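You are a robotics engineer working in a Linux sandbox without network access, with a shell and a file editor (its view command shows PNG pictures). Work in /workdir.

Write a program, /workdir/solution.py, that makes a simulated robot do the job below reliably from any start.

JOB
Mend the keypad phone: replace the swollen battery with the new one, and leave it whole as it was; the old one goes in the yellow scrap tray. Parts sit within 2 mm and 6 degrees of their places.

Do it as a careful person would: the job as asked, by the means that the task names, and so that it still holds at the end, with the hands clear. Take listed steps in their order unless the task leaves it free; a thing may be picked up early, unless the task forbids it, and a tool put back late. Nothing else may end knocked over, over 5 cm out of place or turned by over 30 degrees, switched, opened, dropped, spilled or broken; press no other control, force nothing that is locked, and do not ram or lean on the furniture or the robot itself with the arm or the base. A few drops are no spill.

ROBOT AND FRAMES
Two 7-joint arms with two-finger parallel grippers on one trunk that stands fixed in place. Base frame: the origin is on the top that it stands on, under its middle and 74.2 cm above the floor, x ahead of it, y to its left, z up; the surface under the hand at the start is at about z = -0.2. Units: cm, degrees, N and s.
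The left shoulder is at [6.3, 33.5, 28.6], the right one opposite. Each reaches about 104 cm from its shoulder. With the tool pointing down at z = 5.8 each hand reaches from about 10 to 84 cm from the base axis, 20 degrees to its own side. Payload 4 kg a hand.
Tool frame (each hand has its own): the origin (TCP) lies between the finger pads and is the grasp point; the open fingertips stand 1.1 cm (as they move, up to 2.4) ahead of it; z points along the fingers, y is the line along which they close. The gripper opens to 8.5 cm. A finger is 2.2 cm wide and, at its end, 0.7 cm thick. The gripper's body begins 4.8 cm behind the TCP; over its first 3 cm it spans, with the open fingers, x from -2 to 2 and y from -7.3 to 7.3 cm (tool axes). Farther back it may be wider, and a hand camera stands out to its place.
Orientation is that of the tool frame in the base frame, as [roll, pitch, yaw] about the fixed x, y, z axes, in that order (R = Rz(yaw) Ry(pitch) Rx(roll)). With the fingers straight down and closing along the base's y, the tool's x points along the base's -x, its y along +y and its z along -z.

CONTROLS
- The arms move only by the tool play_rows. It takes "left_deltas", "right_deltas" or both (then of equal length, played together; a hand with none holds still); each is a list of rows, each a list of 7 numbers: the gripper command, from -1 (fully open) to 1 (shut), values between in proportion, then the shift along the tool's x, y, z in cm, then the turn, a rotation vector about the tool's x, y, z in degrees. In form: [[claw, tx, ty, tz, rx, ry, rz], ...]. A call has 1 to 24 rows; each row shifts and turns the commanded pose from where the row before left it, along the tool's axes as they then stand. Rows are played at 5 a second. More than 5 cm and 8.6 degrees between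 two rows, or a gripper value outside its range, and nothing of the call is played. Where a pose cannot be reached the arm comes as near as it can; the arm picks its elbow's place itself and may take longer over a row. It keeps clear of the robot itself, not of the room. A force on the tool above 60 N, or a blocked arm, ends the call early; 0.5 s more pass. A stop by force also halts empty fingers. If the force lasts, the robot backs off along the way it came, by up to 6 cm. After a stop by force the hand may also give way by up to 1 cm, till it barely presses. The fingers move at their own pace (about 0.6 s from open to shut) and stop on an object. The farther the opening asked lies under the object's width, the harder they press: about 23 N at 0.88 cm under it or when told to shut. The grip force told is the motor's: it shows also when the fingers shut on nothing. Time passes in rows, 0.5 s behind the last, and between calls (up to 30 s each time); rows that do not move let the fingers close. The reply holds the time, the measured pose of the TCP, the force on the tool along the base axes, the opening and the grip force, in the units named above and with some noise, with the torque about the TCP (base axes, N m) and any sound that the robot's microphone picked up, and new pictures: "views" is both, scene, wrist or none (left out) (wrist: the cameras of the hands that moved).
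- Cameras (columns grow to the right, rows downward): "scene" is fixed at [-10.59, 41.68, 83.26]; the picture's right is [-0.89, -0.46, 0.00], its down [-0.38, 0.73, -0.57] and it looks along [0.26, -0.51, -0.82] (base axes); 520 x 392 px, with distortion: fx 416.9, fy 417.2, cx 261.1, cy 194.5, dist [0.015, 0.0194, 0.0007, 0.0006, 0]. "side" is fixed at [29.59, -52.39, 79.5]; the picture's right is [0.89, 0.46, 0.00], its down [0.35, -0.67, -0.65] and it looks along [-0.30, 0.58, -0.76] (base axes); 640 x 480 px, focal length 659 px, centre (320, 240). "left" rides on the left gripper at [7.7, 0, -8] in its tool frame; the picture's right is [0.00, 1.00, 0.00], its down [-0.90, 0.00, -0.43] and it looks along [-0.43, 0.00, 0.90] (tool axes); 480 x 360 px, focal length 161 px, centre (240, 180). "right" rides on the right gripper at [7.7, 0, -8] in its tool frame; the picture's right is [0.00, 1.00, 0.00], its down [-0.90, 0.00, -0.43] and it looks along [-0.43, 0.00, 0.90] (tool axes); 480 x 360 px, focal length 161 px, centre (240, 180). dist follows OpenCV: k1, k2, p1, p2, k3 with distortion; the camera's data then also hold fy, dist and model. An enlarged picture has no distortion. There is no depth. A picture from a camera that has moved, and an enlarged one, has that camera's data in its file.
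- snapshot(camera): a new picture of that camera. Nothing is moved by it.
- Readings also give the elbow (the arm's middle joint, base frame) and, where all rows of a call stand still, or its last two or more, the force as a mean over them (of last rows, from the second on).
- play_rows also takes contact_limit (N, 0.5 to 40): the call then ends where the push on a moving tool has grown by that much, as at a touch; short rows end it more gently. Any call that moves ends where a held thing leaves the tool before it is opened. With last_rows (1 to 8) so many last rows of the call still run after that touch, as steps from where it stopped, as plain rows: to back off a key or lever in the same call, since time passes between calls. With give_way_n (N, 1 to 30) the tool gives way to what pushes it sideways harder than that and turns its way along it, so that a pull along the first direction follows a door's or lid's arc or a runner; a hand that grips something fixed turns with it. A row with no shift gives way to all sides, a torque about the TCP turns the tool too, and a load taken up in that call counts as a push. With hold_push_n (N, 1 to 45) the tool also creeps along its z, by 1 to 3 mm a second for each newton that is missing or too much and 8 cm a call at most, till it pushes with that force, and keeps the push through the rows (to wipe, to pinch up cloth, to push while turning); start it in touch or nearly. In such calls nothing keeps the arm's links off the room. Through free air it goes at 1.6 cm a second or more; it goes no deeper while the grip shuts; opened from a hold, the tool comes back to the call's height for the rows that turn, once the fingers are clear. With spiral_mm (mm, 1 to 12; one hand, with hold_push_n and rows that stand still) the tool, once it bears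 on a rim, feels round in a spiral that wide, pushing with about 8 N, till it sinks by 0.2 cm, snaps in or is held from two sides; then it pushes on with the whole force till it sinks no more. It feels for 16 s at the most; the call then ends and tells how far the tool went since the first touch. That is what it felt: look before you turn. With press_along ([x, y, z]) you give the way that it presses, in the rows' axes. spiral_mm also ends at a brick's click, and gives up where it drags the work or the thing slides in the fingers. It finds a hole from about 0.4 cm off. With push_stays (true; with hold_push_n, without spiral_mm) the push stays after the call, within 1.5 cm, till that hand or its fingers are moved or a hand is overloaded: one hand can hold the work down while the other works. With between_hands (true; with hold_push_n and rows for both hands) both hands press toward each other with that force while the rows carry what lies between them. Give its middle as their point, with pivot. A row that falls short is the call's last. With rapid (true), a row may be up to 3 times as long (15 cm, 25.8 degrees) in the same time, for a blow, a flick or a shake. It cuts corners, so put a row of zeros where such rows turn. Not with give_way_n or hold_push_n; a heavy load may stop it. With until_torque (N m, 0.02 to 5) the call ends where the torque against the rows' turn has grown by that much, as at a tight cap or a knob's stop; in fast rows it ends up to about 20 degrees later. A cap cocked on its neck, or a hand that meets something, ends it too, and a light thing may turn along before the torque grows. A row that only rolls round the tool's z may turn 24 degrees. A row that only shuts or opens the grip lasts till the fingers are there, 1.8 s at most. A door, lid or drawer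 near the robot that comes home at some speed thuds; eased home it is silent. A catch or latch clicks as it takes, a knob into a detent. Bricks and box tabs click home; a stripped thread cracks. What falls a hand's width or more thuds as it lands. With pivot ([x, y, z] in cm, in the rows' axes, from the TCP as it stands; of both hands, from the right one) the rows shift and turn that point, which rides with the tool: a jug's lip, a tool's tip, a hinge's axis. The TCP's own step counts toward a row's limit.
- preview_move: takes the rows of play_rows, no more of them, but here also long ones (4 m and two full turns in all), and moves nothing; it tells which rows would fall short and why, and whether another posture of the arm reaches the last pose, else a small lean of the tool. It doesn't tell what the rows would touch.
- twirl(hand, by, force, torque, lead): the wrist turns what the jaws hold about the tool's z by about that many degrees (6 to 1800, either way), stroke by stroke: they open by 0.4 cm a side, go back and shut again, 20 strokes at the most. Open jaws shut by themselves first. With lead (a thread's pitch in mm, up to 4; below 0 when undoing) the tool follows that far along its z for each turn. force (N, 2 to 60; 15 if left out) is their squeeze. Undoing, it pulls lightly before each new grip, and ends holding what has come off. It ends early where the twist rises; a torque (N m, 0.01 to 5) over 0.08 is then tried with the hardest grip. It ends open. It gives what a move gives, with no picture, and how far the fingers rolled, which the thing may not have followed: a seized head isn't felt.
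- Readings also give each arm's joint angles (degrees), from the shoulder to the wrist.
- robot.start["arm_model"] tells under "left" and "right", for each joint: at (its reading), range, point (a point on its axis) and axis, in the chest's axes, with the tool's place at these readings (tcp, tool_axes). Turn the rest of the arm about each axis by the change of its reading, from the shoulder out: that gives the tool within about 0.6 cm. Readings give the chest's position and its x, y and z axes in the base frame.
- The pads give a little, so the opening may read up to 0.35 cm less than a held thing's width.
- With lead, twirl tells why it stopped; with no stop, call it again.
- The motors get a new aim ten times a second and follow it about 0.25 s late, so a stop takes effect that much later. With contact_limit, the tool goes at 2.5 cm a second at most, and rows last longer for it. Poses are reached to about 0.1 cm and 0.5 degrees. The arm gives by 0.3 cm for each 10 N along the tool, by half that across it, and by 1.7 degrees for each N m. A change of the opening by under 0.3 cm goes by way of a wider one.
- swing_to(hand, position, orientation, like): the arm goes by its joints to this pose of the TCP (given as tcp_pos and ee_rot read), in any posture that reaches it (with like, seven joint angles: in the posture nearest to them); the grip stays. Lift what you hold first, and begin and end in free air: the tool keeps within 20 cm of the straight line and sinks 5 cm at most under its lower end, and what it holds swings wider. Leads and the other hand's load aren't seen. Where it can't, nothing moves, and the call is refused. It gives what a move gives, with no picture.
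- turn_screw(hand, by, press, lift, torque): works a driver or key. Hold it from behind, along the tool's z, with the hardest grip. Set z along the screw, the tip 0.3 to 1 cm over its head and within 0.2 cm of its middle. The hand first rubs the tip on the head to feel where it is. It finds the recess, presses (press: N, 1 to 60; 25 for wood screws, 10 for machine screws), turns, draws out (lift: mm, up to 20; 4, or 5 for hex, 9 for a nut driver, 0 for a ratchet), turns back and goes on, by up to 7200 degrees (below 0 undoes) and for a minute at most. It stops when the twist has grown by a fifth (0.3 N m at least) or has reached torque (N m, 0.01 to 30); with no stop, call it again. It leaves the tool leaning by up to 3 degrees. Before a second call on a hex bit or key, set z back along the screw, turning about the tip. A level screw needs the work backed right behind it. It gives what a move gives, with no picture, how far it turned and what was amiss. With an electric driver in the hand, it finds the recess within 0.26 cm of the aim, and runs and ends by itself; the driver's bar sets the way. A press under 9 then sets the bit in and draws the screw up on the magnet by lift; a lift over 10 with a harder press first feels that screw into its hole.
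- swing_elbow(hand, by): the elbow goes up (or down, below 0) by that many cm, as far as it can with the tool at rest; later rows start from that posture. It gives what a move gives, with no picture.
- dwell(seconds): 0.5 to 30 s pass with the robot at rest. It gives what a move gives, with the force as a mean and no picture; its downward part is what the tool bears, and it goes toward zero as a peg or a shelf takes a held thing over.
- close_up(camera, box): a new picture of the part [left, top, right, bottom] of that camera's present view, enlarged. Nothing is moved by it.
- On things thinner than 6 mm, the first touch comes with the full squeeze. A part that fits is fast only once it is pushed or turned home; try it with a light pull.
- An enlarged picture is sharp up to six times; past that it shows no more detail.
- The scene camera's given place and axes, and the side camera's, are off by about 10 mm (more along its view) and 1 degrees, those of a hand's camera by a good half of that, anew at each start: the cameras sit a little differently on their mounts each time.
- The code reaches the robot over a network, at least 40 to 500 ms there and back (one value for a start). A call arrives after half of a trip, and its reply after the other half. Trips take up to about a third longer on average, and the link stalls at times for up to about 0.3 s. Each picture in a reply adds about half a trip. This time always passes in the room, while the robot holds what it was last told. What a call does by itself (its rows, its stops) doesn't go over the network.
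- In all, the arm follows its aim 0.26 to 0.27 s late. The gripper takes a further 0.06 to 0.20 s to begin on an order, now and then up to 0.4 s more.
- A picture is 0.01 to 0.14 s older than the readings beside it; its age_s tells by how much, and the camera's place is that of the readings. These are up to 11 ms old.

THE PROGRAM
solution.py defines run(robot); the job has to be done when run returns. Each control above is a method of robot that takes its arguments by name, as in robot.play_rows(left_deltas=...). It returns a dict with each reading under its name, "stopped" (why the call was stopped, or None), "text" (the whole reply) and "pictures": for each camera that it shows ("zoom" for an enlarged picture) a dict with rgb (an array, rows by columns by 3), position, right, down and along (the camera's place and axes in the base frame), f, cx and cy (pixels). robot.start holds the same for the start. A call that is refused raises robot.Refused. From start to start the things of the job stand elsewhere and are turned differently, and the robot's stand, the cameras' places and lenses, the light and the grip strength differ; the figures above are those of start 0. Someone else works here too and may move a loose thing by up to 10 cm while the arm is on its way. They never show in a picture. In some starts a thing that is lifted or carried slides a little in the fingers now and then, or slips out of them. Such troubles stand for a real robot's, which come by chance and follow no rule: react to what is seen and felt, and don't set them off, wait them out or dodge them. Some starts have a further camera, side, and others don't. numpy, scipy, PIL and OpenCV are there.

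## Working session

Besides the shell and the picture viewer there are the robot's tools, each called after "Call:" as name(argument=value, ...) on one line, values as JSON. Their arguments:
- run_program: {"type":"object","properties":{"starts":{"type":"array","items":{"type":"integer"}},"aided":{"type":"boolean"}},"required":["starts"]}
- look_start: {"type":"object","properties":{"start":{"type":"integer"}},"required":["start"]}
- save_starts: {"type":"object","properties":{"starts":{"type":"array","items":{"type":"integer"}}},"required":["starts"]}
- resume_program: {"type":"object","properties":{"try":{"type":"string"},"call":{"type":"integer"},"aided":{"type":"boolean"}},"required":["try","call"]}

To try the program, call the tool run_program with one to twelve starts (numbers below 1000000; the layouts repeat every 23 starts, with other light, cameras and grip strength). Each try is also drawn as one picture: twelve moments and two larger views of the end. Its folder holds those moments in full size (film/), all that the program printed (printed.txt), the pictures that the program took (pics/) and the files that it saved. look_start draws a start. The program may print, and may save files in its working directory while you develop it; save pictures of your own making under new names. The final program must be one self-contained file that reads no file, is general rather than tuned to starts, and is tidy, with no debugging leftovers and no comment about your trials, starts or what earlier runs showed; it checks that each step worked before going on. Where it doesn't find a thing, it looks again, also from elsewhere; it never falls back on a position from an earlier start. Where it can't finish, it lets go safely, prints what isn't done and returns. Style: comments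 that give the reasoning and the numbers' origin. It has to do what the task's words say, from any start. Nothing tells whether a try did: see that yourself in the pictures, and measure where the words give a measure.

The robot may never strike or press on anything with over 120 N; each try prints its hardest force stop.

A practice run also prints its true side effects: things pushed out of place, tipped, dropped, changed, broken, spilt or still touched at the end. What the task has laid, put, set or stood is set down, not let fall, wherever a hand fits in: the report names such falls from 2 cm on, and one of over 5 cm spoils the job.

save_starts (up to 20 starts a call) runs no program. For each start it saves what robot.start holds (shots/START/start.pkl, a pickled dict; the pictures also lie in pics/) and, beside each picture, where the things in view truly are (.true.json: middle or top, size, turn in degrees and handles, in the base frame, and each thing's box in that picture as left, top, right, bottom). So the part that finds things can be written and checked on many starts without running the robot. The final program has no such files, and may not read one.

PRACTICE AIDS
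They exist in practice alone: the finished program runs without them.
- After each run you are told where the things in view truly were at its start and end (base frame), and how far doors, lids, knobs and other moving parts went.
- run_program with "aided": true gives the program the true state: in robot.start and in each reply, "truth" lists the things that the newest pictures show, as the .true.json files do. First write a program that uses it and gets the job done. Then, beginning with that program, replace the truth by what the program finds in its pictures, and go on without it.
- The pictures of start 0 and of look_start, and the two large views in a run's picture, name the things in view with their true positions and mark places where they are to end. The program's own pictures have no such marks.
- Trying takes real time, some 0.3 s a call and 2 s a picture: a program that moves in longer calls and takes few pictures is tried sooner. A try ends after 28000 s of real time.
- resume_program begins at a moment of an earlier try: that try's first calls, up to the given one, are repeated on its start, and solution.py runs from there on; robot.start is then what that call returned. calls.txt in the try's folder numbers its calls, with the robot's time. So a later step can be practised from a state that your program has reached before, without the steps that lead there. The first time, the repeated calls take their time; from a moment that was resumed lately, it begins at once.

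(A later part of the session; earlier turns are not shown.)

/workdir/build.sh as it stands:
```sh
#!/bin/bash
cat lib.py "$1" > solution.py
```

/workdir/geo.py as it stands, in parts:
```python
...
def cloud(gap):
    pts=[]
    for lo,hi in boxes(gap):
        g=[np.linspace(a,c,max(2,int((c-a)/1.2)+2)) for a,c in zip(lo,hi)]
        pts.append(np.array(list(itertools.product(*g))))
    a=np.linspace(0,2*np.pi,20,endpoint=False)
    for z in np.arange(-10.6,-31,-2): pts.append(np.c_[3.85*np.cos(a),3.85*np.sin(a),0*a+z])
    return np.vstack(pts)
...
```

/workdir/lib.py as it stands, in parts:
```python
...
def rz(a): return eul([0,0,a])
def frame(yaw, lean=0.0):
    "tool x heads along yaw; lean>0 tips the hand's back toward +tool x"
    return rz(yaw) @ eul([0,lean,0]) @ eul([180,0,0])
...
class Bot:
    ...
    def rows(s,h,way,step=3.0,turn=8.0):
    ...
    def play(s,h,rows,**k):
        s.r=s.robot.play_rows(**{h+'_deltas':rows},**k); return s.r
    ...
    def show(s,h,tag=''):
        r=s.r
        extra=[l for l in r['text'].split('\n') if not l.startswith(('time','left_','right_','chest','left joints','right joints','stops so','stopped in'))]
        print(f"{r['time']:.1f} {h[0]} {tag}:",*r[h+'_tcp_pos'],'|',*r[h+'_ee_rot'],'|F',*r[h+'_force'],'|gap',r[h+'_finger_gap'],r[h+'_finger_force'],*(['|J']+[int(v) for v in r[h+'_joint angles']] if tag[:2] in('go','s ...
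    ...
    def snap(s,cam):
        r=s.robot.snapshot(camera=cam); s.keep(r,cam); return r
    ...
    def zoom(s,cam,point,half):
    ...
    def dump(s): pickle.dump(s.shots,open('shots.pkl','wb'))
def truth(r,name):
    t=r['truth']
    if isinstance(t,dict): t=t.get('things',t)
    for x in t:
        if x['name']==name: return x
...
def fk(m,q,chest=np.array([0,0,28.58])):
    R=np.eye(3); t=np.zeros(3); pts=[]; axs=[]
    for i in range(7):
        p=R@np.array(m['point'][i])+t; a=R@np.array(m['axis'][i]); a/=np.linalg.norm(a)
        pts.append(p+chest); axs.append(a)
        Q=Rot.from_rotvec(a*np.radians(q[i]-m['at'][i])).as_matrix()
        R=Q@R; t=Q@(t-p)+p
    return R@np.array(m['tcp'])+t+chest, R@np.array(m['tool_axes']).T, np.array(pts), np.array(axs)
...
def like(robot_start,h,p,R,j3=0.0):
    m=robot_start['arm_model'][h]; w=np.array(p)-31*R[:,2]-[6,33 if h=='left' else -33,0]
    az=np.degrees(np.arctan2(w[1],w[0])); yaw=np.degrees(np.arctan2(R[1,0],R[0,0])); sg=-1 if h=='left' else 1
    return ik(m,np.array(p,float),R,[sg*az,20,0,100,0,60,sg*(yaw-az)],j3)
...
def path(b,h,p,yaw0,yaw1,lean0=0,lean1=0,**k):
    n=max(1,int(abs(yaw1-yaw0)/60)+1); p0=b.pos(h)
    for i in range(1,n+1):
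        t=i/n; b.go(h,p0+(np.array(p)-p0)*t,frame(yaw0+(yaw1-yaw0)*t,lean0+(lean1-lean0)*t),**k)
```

View /tmp/m.png

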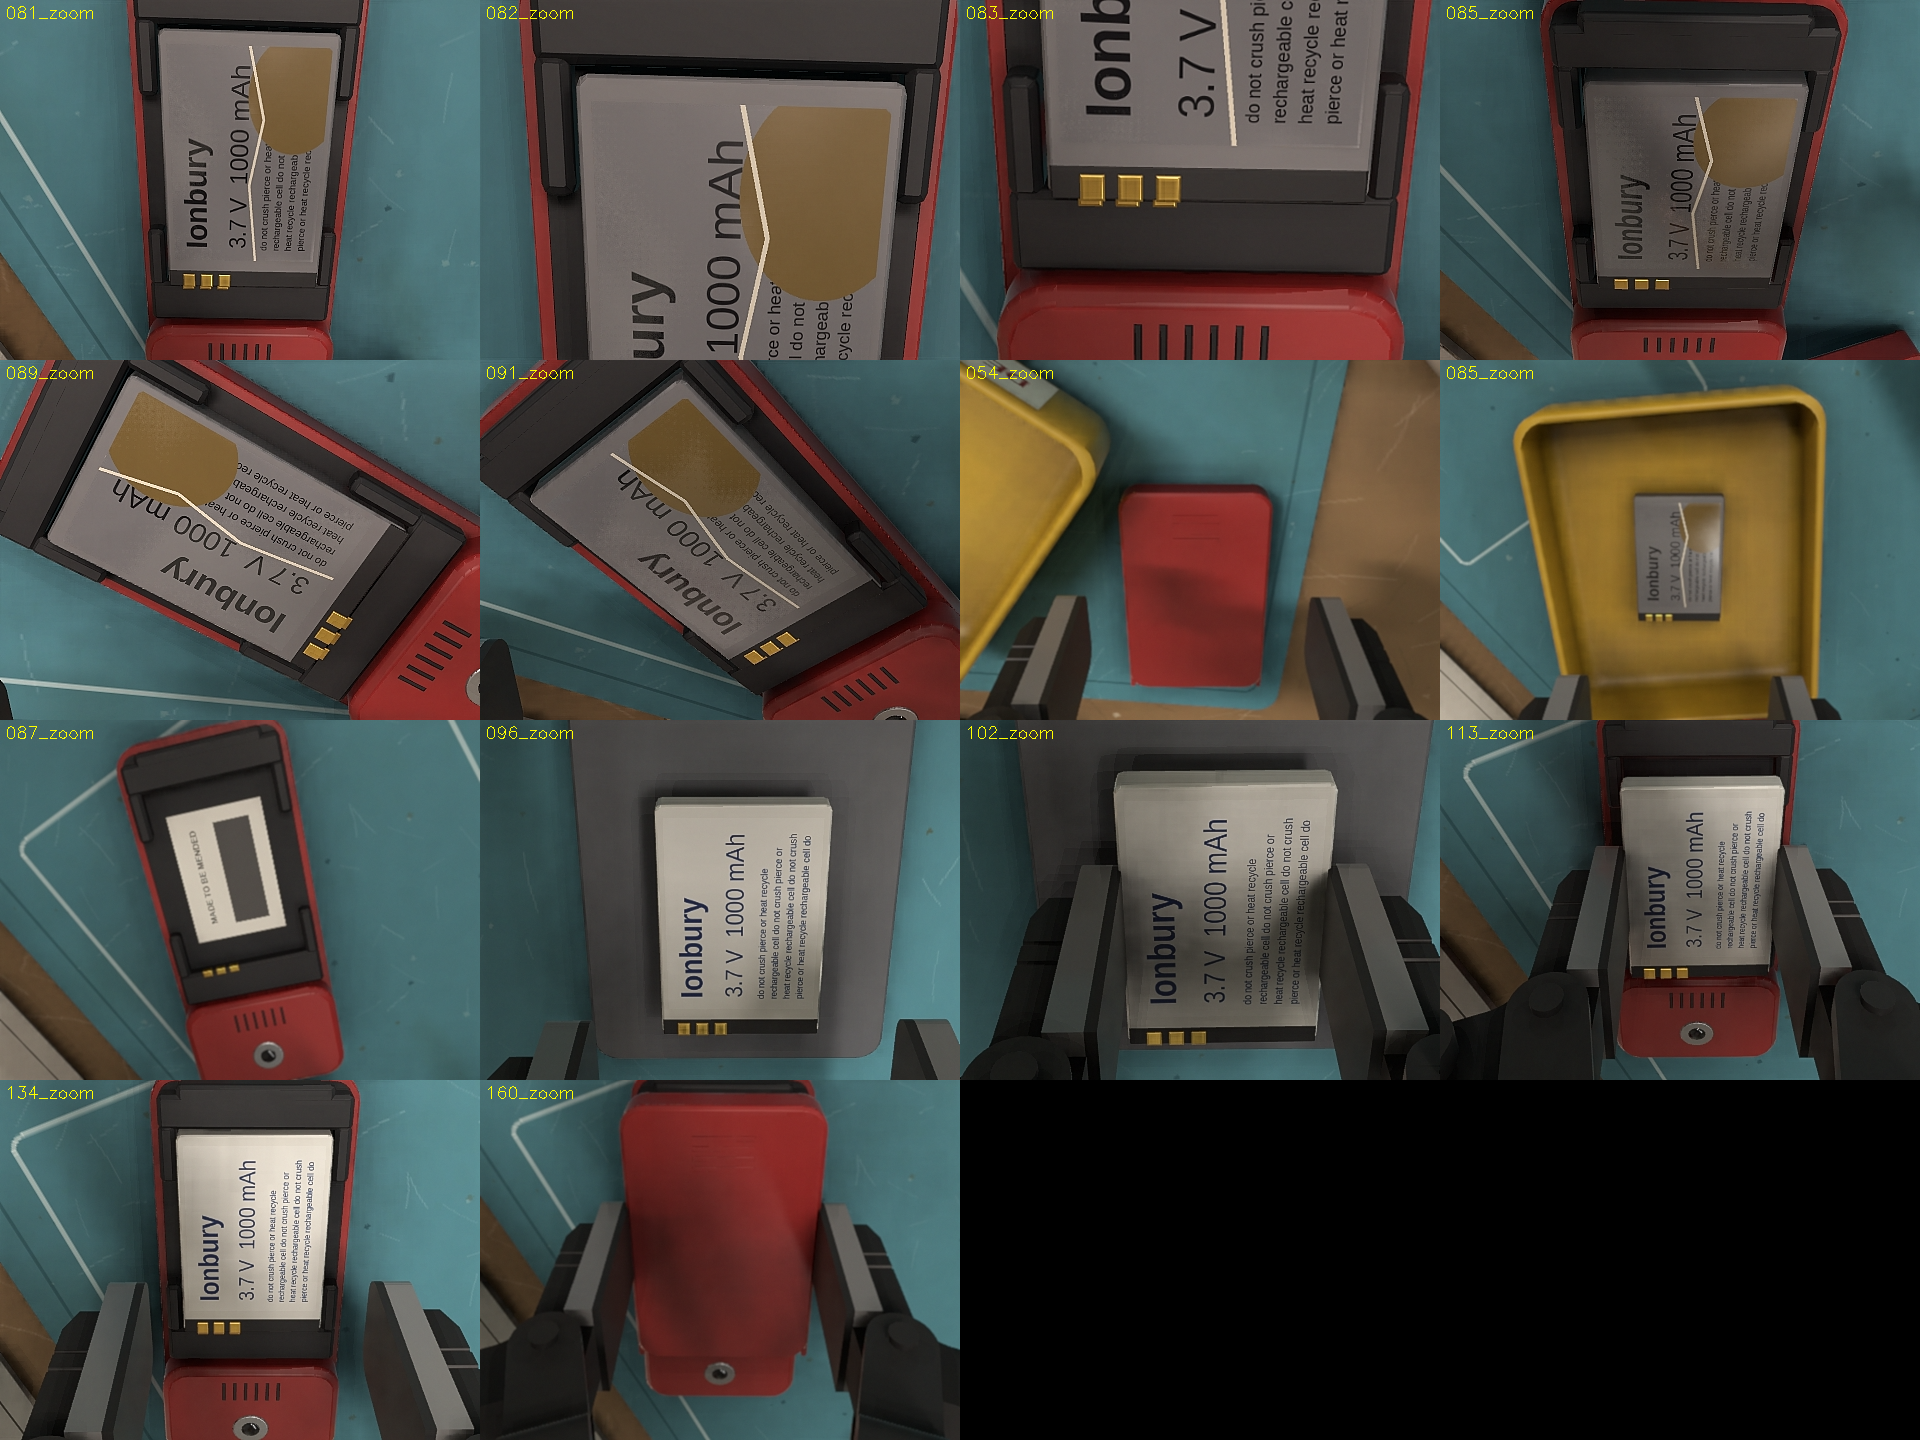

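```bash
cd /workdir; cat > /tmp/b.py <<'E'
import sys; sys.path.insert(0,'/workdir')
from geo import *
CL=cloud(8.5)
for s in range(23):
    st=pickle.load(open(f'shots/{s}/start.pkl','rb')); out=[]
    for h,sg in(('left',1),('right',-1)):
        m=st['arm_model'][h]; q0=np.array(m['at'])
        p=np.array([27,sg*29,27.]); R=frame(180+sg*50)
        q1,e=like(st,h,p,R,0)
        P=[];mn=99;ex=-99;dev=0
        for t in np.linspace(0,1,21):
            a,Q,pts,_=fk(m,q0+(q1-q0)*t); W=CL@Q.T+a
            near=W[(W[:,1]>-23)&(W[:,1]<30)]
            if len(near): mn=min(mn,np.maximum((23-near[:,0])*.82+near[:,2]*.574,near[:,2]-26.5).min())
            ex=max(ex,W[:,0].max(),pts[3,0]+5); P.append(a)
        P=np.array(P)
        out.append(f'{h[0]} {q1.astype(int)} leaf {mn:.1f} xmax {ex:.1f} zmin {P[:,2].min():.1f} y {P[:,1].min():.0f}..{P[:,1].max():.0f}')
    print(s,*out)
E
python3 /tmp/b.py
```

```text
0 l [ 10 -10   0 122   0  67 119] leaf 5.5 xmax 42.9 zmin 27.0 y 6..29 r [ 10 -10   0 122   0  67 119] leaf 4.0 xmax 41.6 zmin 24.5 y -29..-27
1 l [ 10 -10   0 122   0  67 119] leaf 6.9 xmax 40.9 zmin 27.0 y 13..29 r [ 10 -10   0 122   0  67 119] leaf 5.0 xmax 39.5 zmin 27.0 y -29..-16
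2 l [ 10 -10   0 122   0  67 119] leaf 2.3 xmax 42.8 zmin 26.9 y 6..29 r [ 10 -10   0 122   0  67 119] leaf 7.1 xmax 44.3 zmin 27.0 y -29..-25
3 l [ 10 -10   0 122   0  67 119] leaf 7.1 xmax 38.3 zmin 27.0 y 19..29 r [ 10 -10   0 122   0  67 119] leaf 5.6 xmax 42.1 zmin 27.0 y -29..-10
4 l [ 10 -10   0 122   0  67 119] leaf 6.7 xmax 41.2 zmin 27.0 y 12..29 r [ 10 -10   0 122   0  67 119] leaf 6.8 xmax 40.0 zmin 27.0 y -29..-15
5 l [ 10 -10   0 122   0  67 119] leaf 6.4 xmax 41.8 zmin 27.0 y 11..29 r [ 10 -10   0 122   0  67 119] leaf 4.1 xmax 44.6 zmin 26.1 y -29..-24
6 l [ 10 -10   0 122   0  67 119] leaf 7.9 xmax 33.9 zmin 27.0 y 27..29 r [ 10 -10   0 122   0  67 119] leaf 5.7 xmax 42.7 zmin 27.0 y -29..-7
7 l [ 10 -10   0 122   0  67 119] leaf 6.7 xmax 41.3 zmin 27.0 y 12..29 r [ 10 -10   0 122   0  67 119] leaf 7.7 xmax 38.7 zmin 27.0 y -29..-18
8 l [ 10 -10   0 122   0  67 119] leaf 3.0 xmax 43.4 zmin 27.0 y 3..29 r [ 10 -10   0 122   0  67 119] leaf 9.9 xmax 41.8 zmin 27.0 y -30..-29
9 l [ 10 -10   0 122   0  67 119] leaf 3.9 xmax 42.7 zmin 27.0 y 7..29 r [ 10 -10   0 122   0  67 119] leaf 4.9 xmax 43.1 zmin 27.0 y -29..-26
10 l [ 10 -10   0 122   0  67 119] leaf 6.2 xmax 42.0 zmin 27.0 y 10..29 r [ 10 -10   0 122   0  67 119] leaf 5.5 xmax 38.9 zmin 26.9 y -29..-18
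11 l [ 10 -10   0 122   0  67 119] leaf 6.4 xmax 41.7 zmin 27.0 y 11..29 r [ 10 -10   0 122   0  67 119] leaf 7.2 xmax 39.0 zmin 27.0 y -29..-18
12 l [ 10 -10   0 122   0  67 119] leaf 2.4 xmax 43.6 zmin 27.0 y 1..29 r [ 10 -10   0 122   0  67 119] leaf 8.2 xmax 40.3 zmin 27.0 y -30..-29
13 l [ 10 -10   0 122   0  67 119] leaf 6.1 xmax 42.2 zmin 27.0 y 9..29 r [ 10 -10   0 122   0  67 119] leaf 7.1 xmax 43.6 zmin 27.0 y -29..-26
14 l [ 10 -10   0 122   0  67 119] leaf 6.2 xmax 42.1 zmin 27.0 y 9..29 r [ 10 -10   0 122   0  67 119] leaf 4.5 xmax 45.1 zmin 27.0 y -29..-24
15 l [ 10 -10   0 122   0  67 119] leaf 7.0 xmax 40.7 zmin 27.0 y 14..29 r [ 10 -10   0 122   0  67 119] leaf 6.6 xmax 40.0 zmin 27.0 y -29..-16
16 l [ 10 -10   0 122   0  67 119] leaf 4.6 xmax 43.0 zmin 27.0 y 5..29 r [ 10 -10   0 122   0  67 119] leaf 7.1 xmax 42.8 zmin 27.0 y -29..-27
17 l [ 10 -10   0 122   0  67 119] leaf 3.9 xmax 44.9 zmin 27.0 y 24..29 r [ 10 -10   0 122   0  67 119] leaf 3.3 xmax 39.9 zmin 24.4 y -29..-16
18 l [ 10 -10   0 122   0  67 119] leaf 3.6 xmax 45.1 zmin 27.0 y 24..29 r [ 10 -10   0 122   0  67 119] leaf 6.1 xmax 42.3 zmin 27.0 y -29..-9
19 l [ 10 -10   0 122   0  67 119] leaf 5.9 xmax 42.0 zmin 27.0 y 10..29 r [ 10 -10   0 122   0  67 119] leaf 4.8 xmax 38.1 zmin 24.5 y -29..-19
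20 l [ 10 -10   0 122   0  67 119] leaf 7.9 xmax 40.8 zmin 27.0 y 29..30 r [ 10 -10   0 122   0  67 119] leaf 6.0 xmax 42.4 zmin 27.0 y -29..-8
21 l [ 10 -10   0 122   0  67 119] leaf 7.2 xmax 39.3 zmin 27.0 y 17..29 r [ 10 -10   0 122   0  67 119] leaf 7.0 xmax 40.9 zmin 27.0 y -29..-13
22 l [ 10 -10   0 122   0  67 119] leaf 6.3 xmax 41.9 zmin 27.0 y 10..29 r [ 10 -10   0 122   0  67 119] leaf 3.6 xmax 44.4 zmin 25.4 y -29..-25
```

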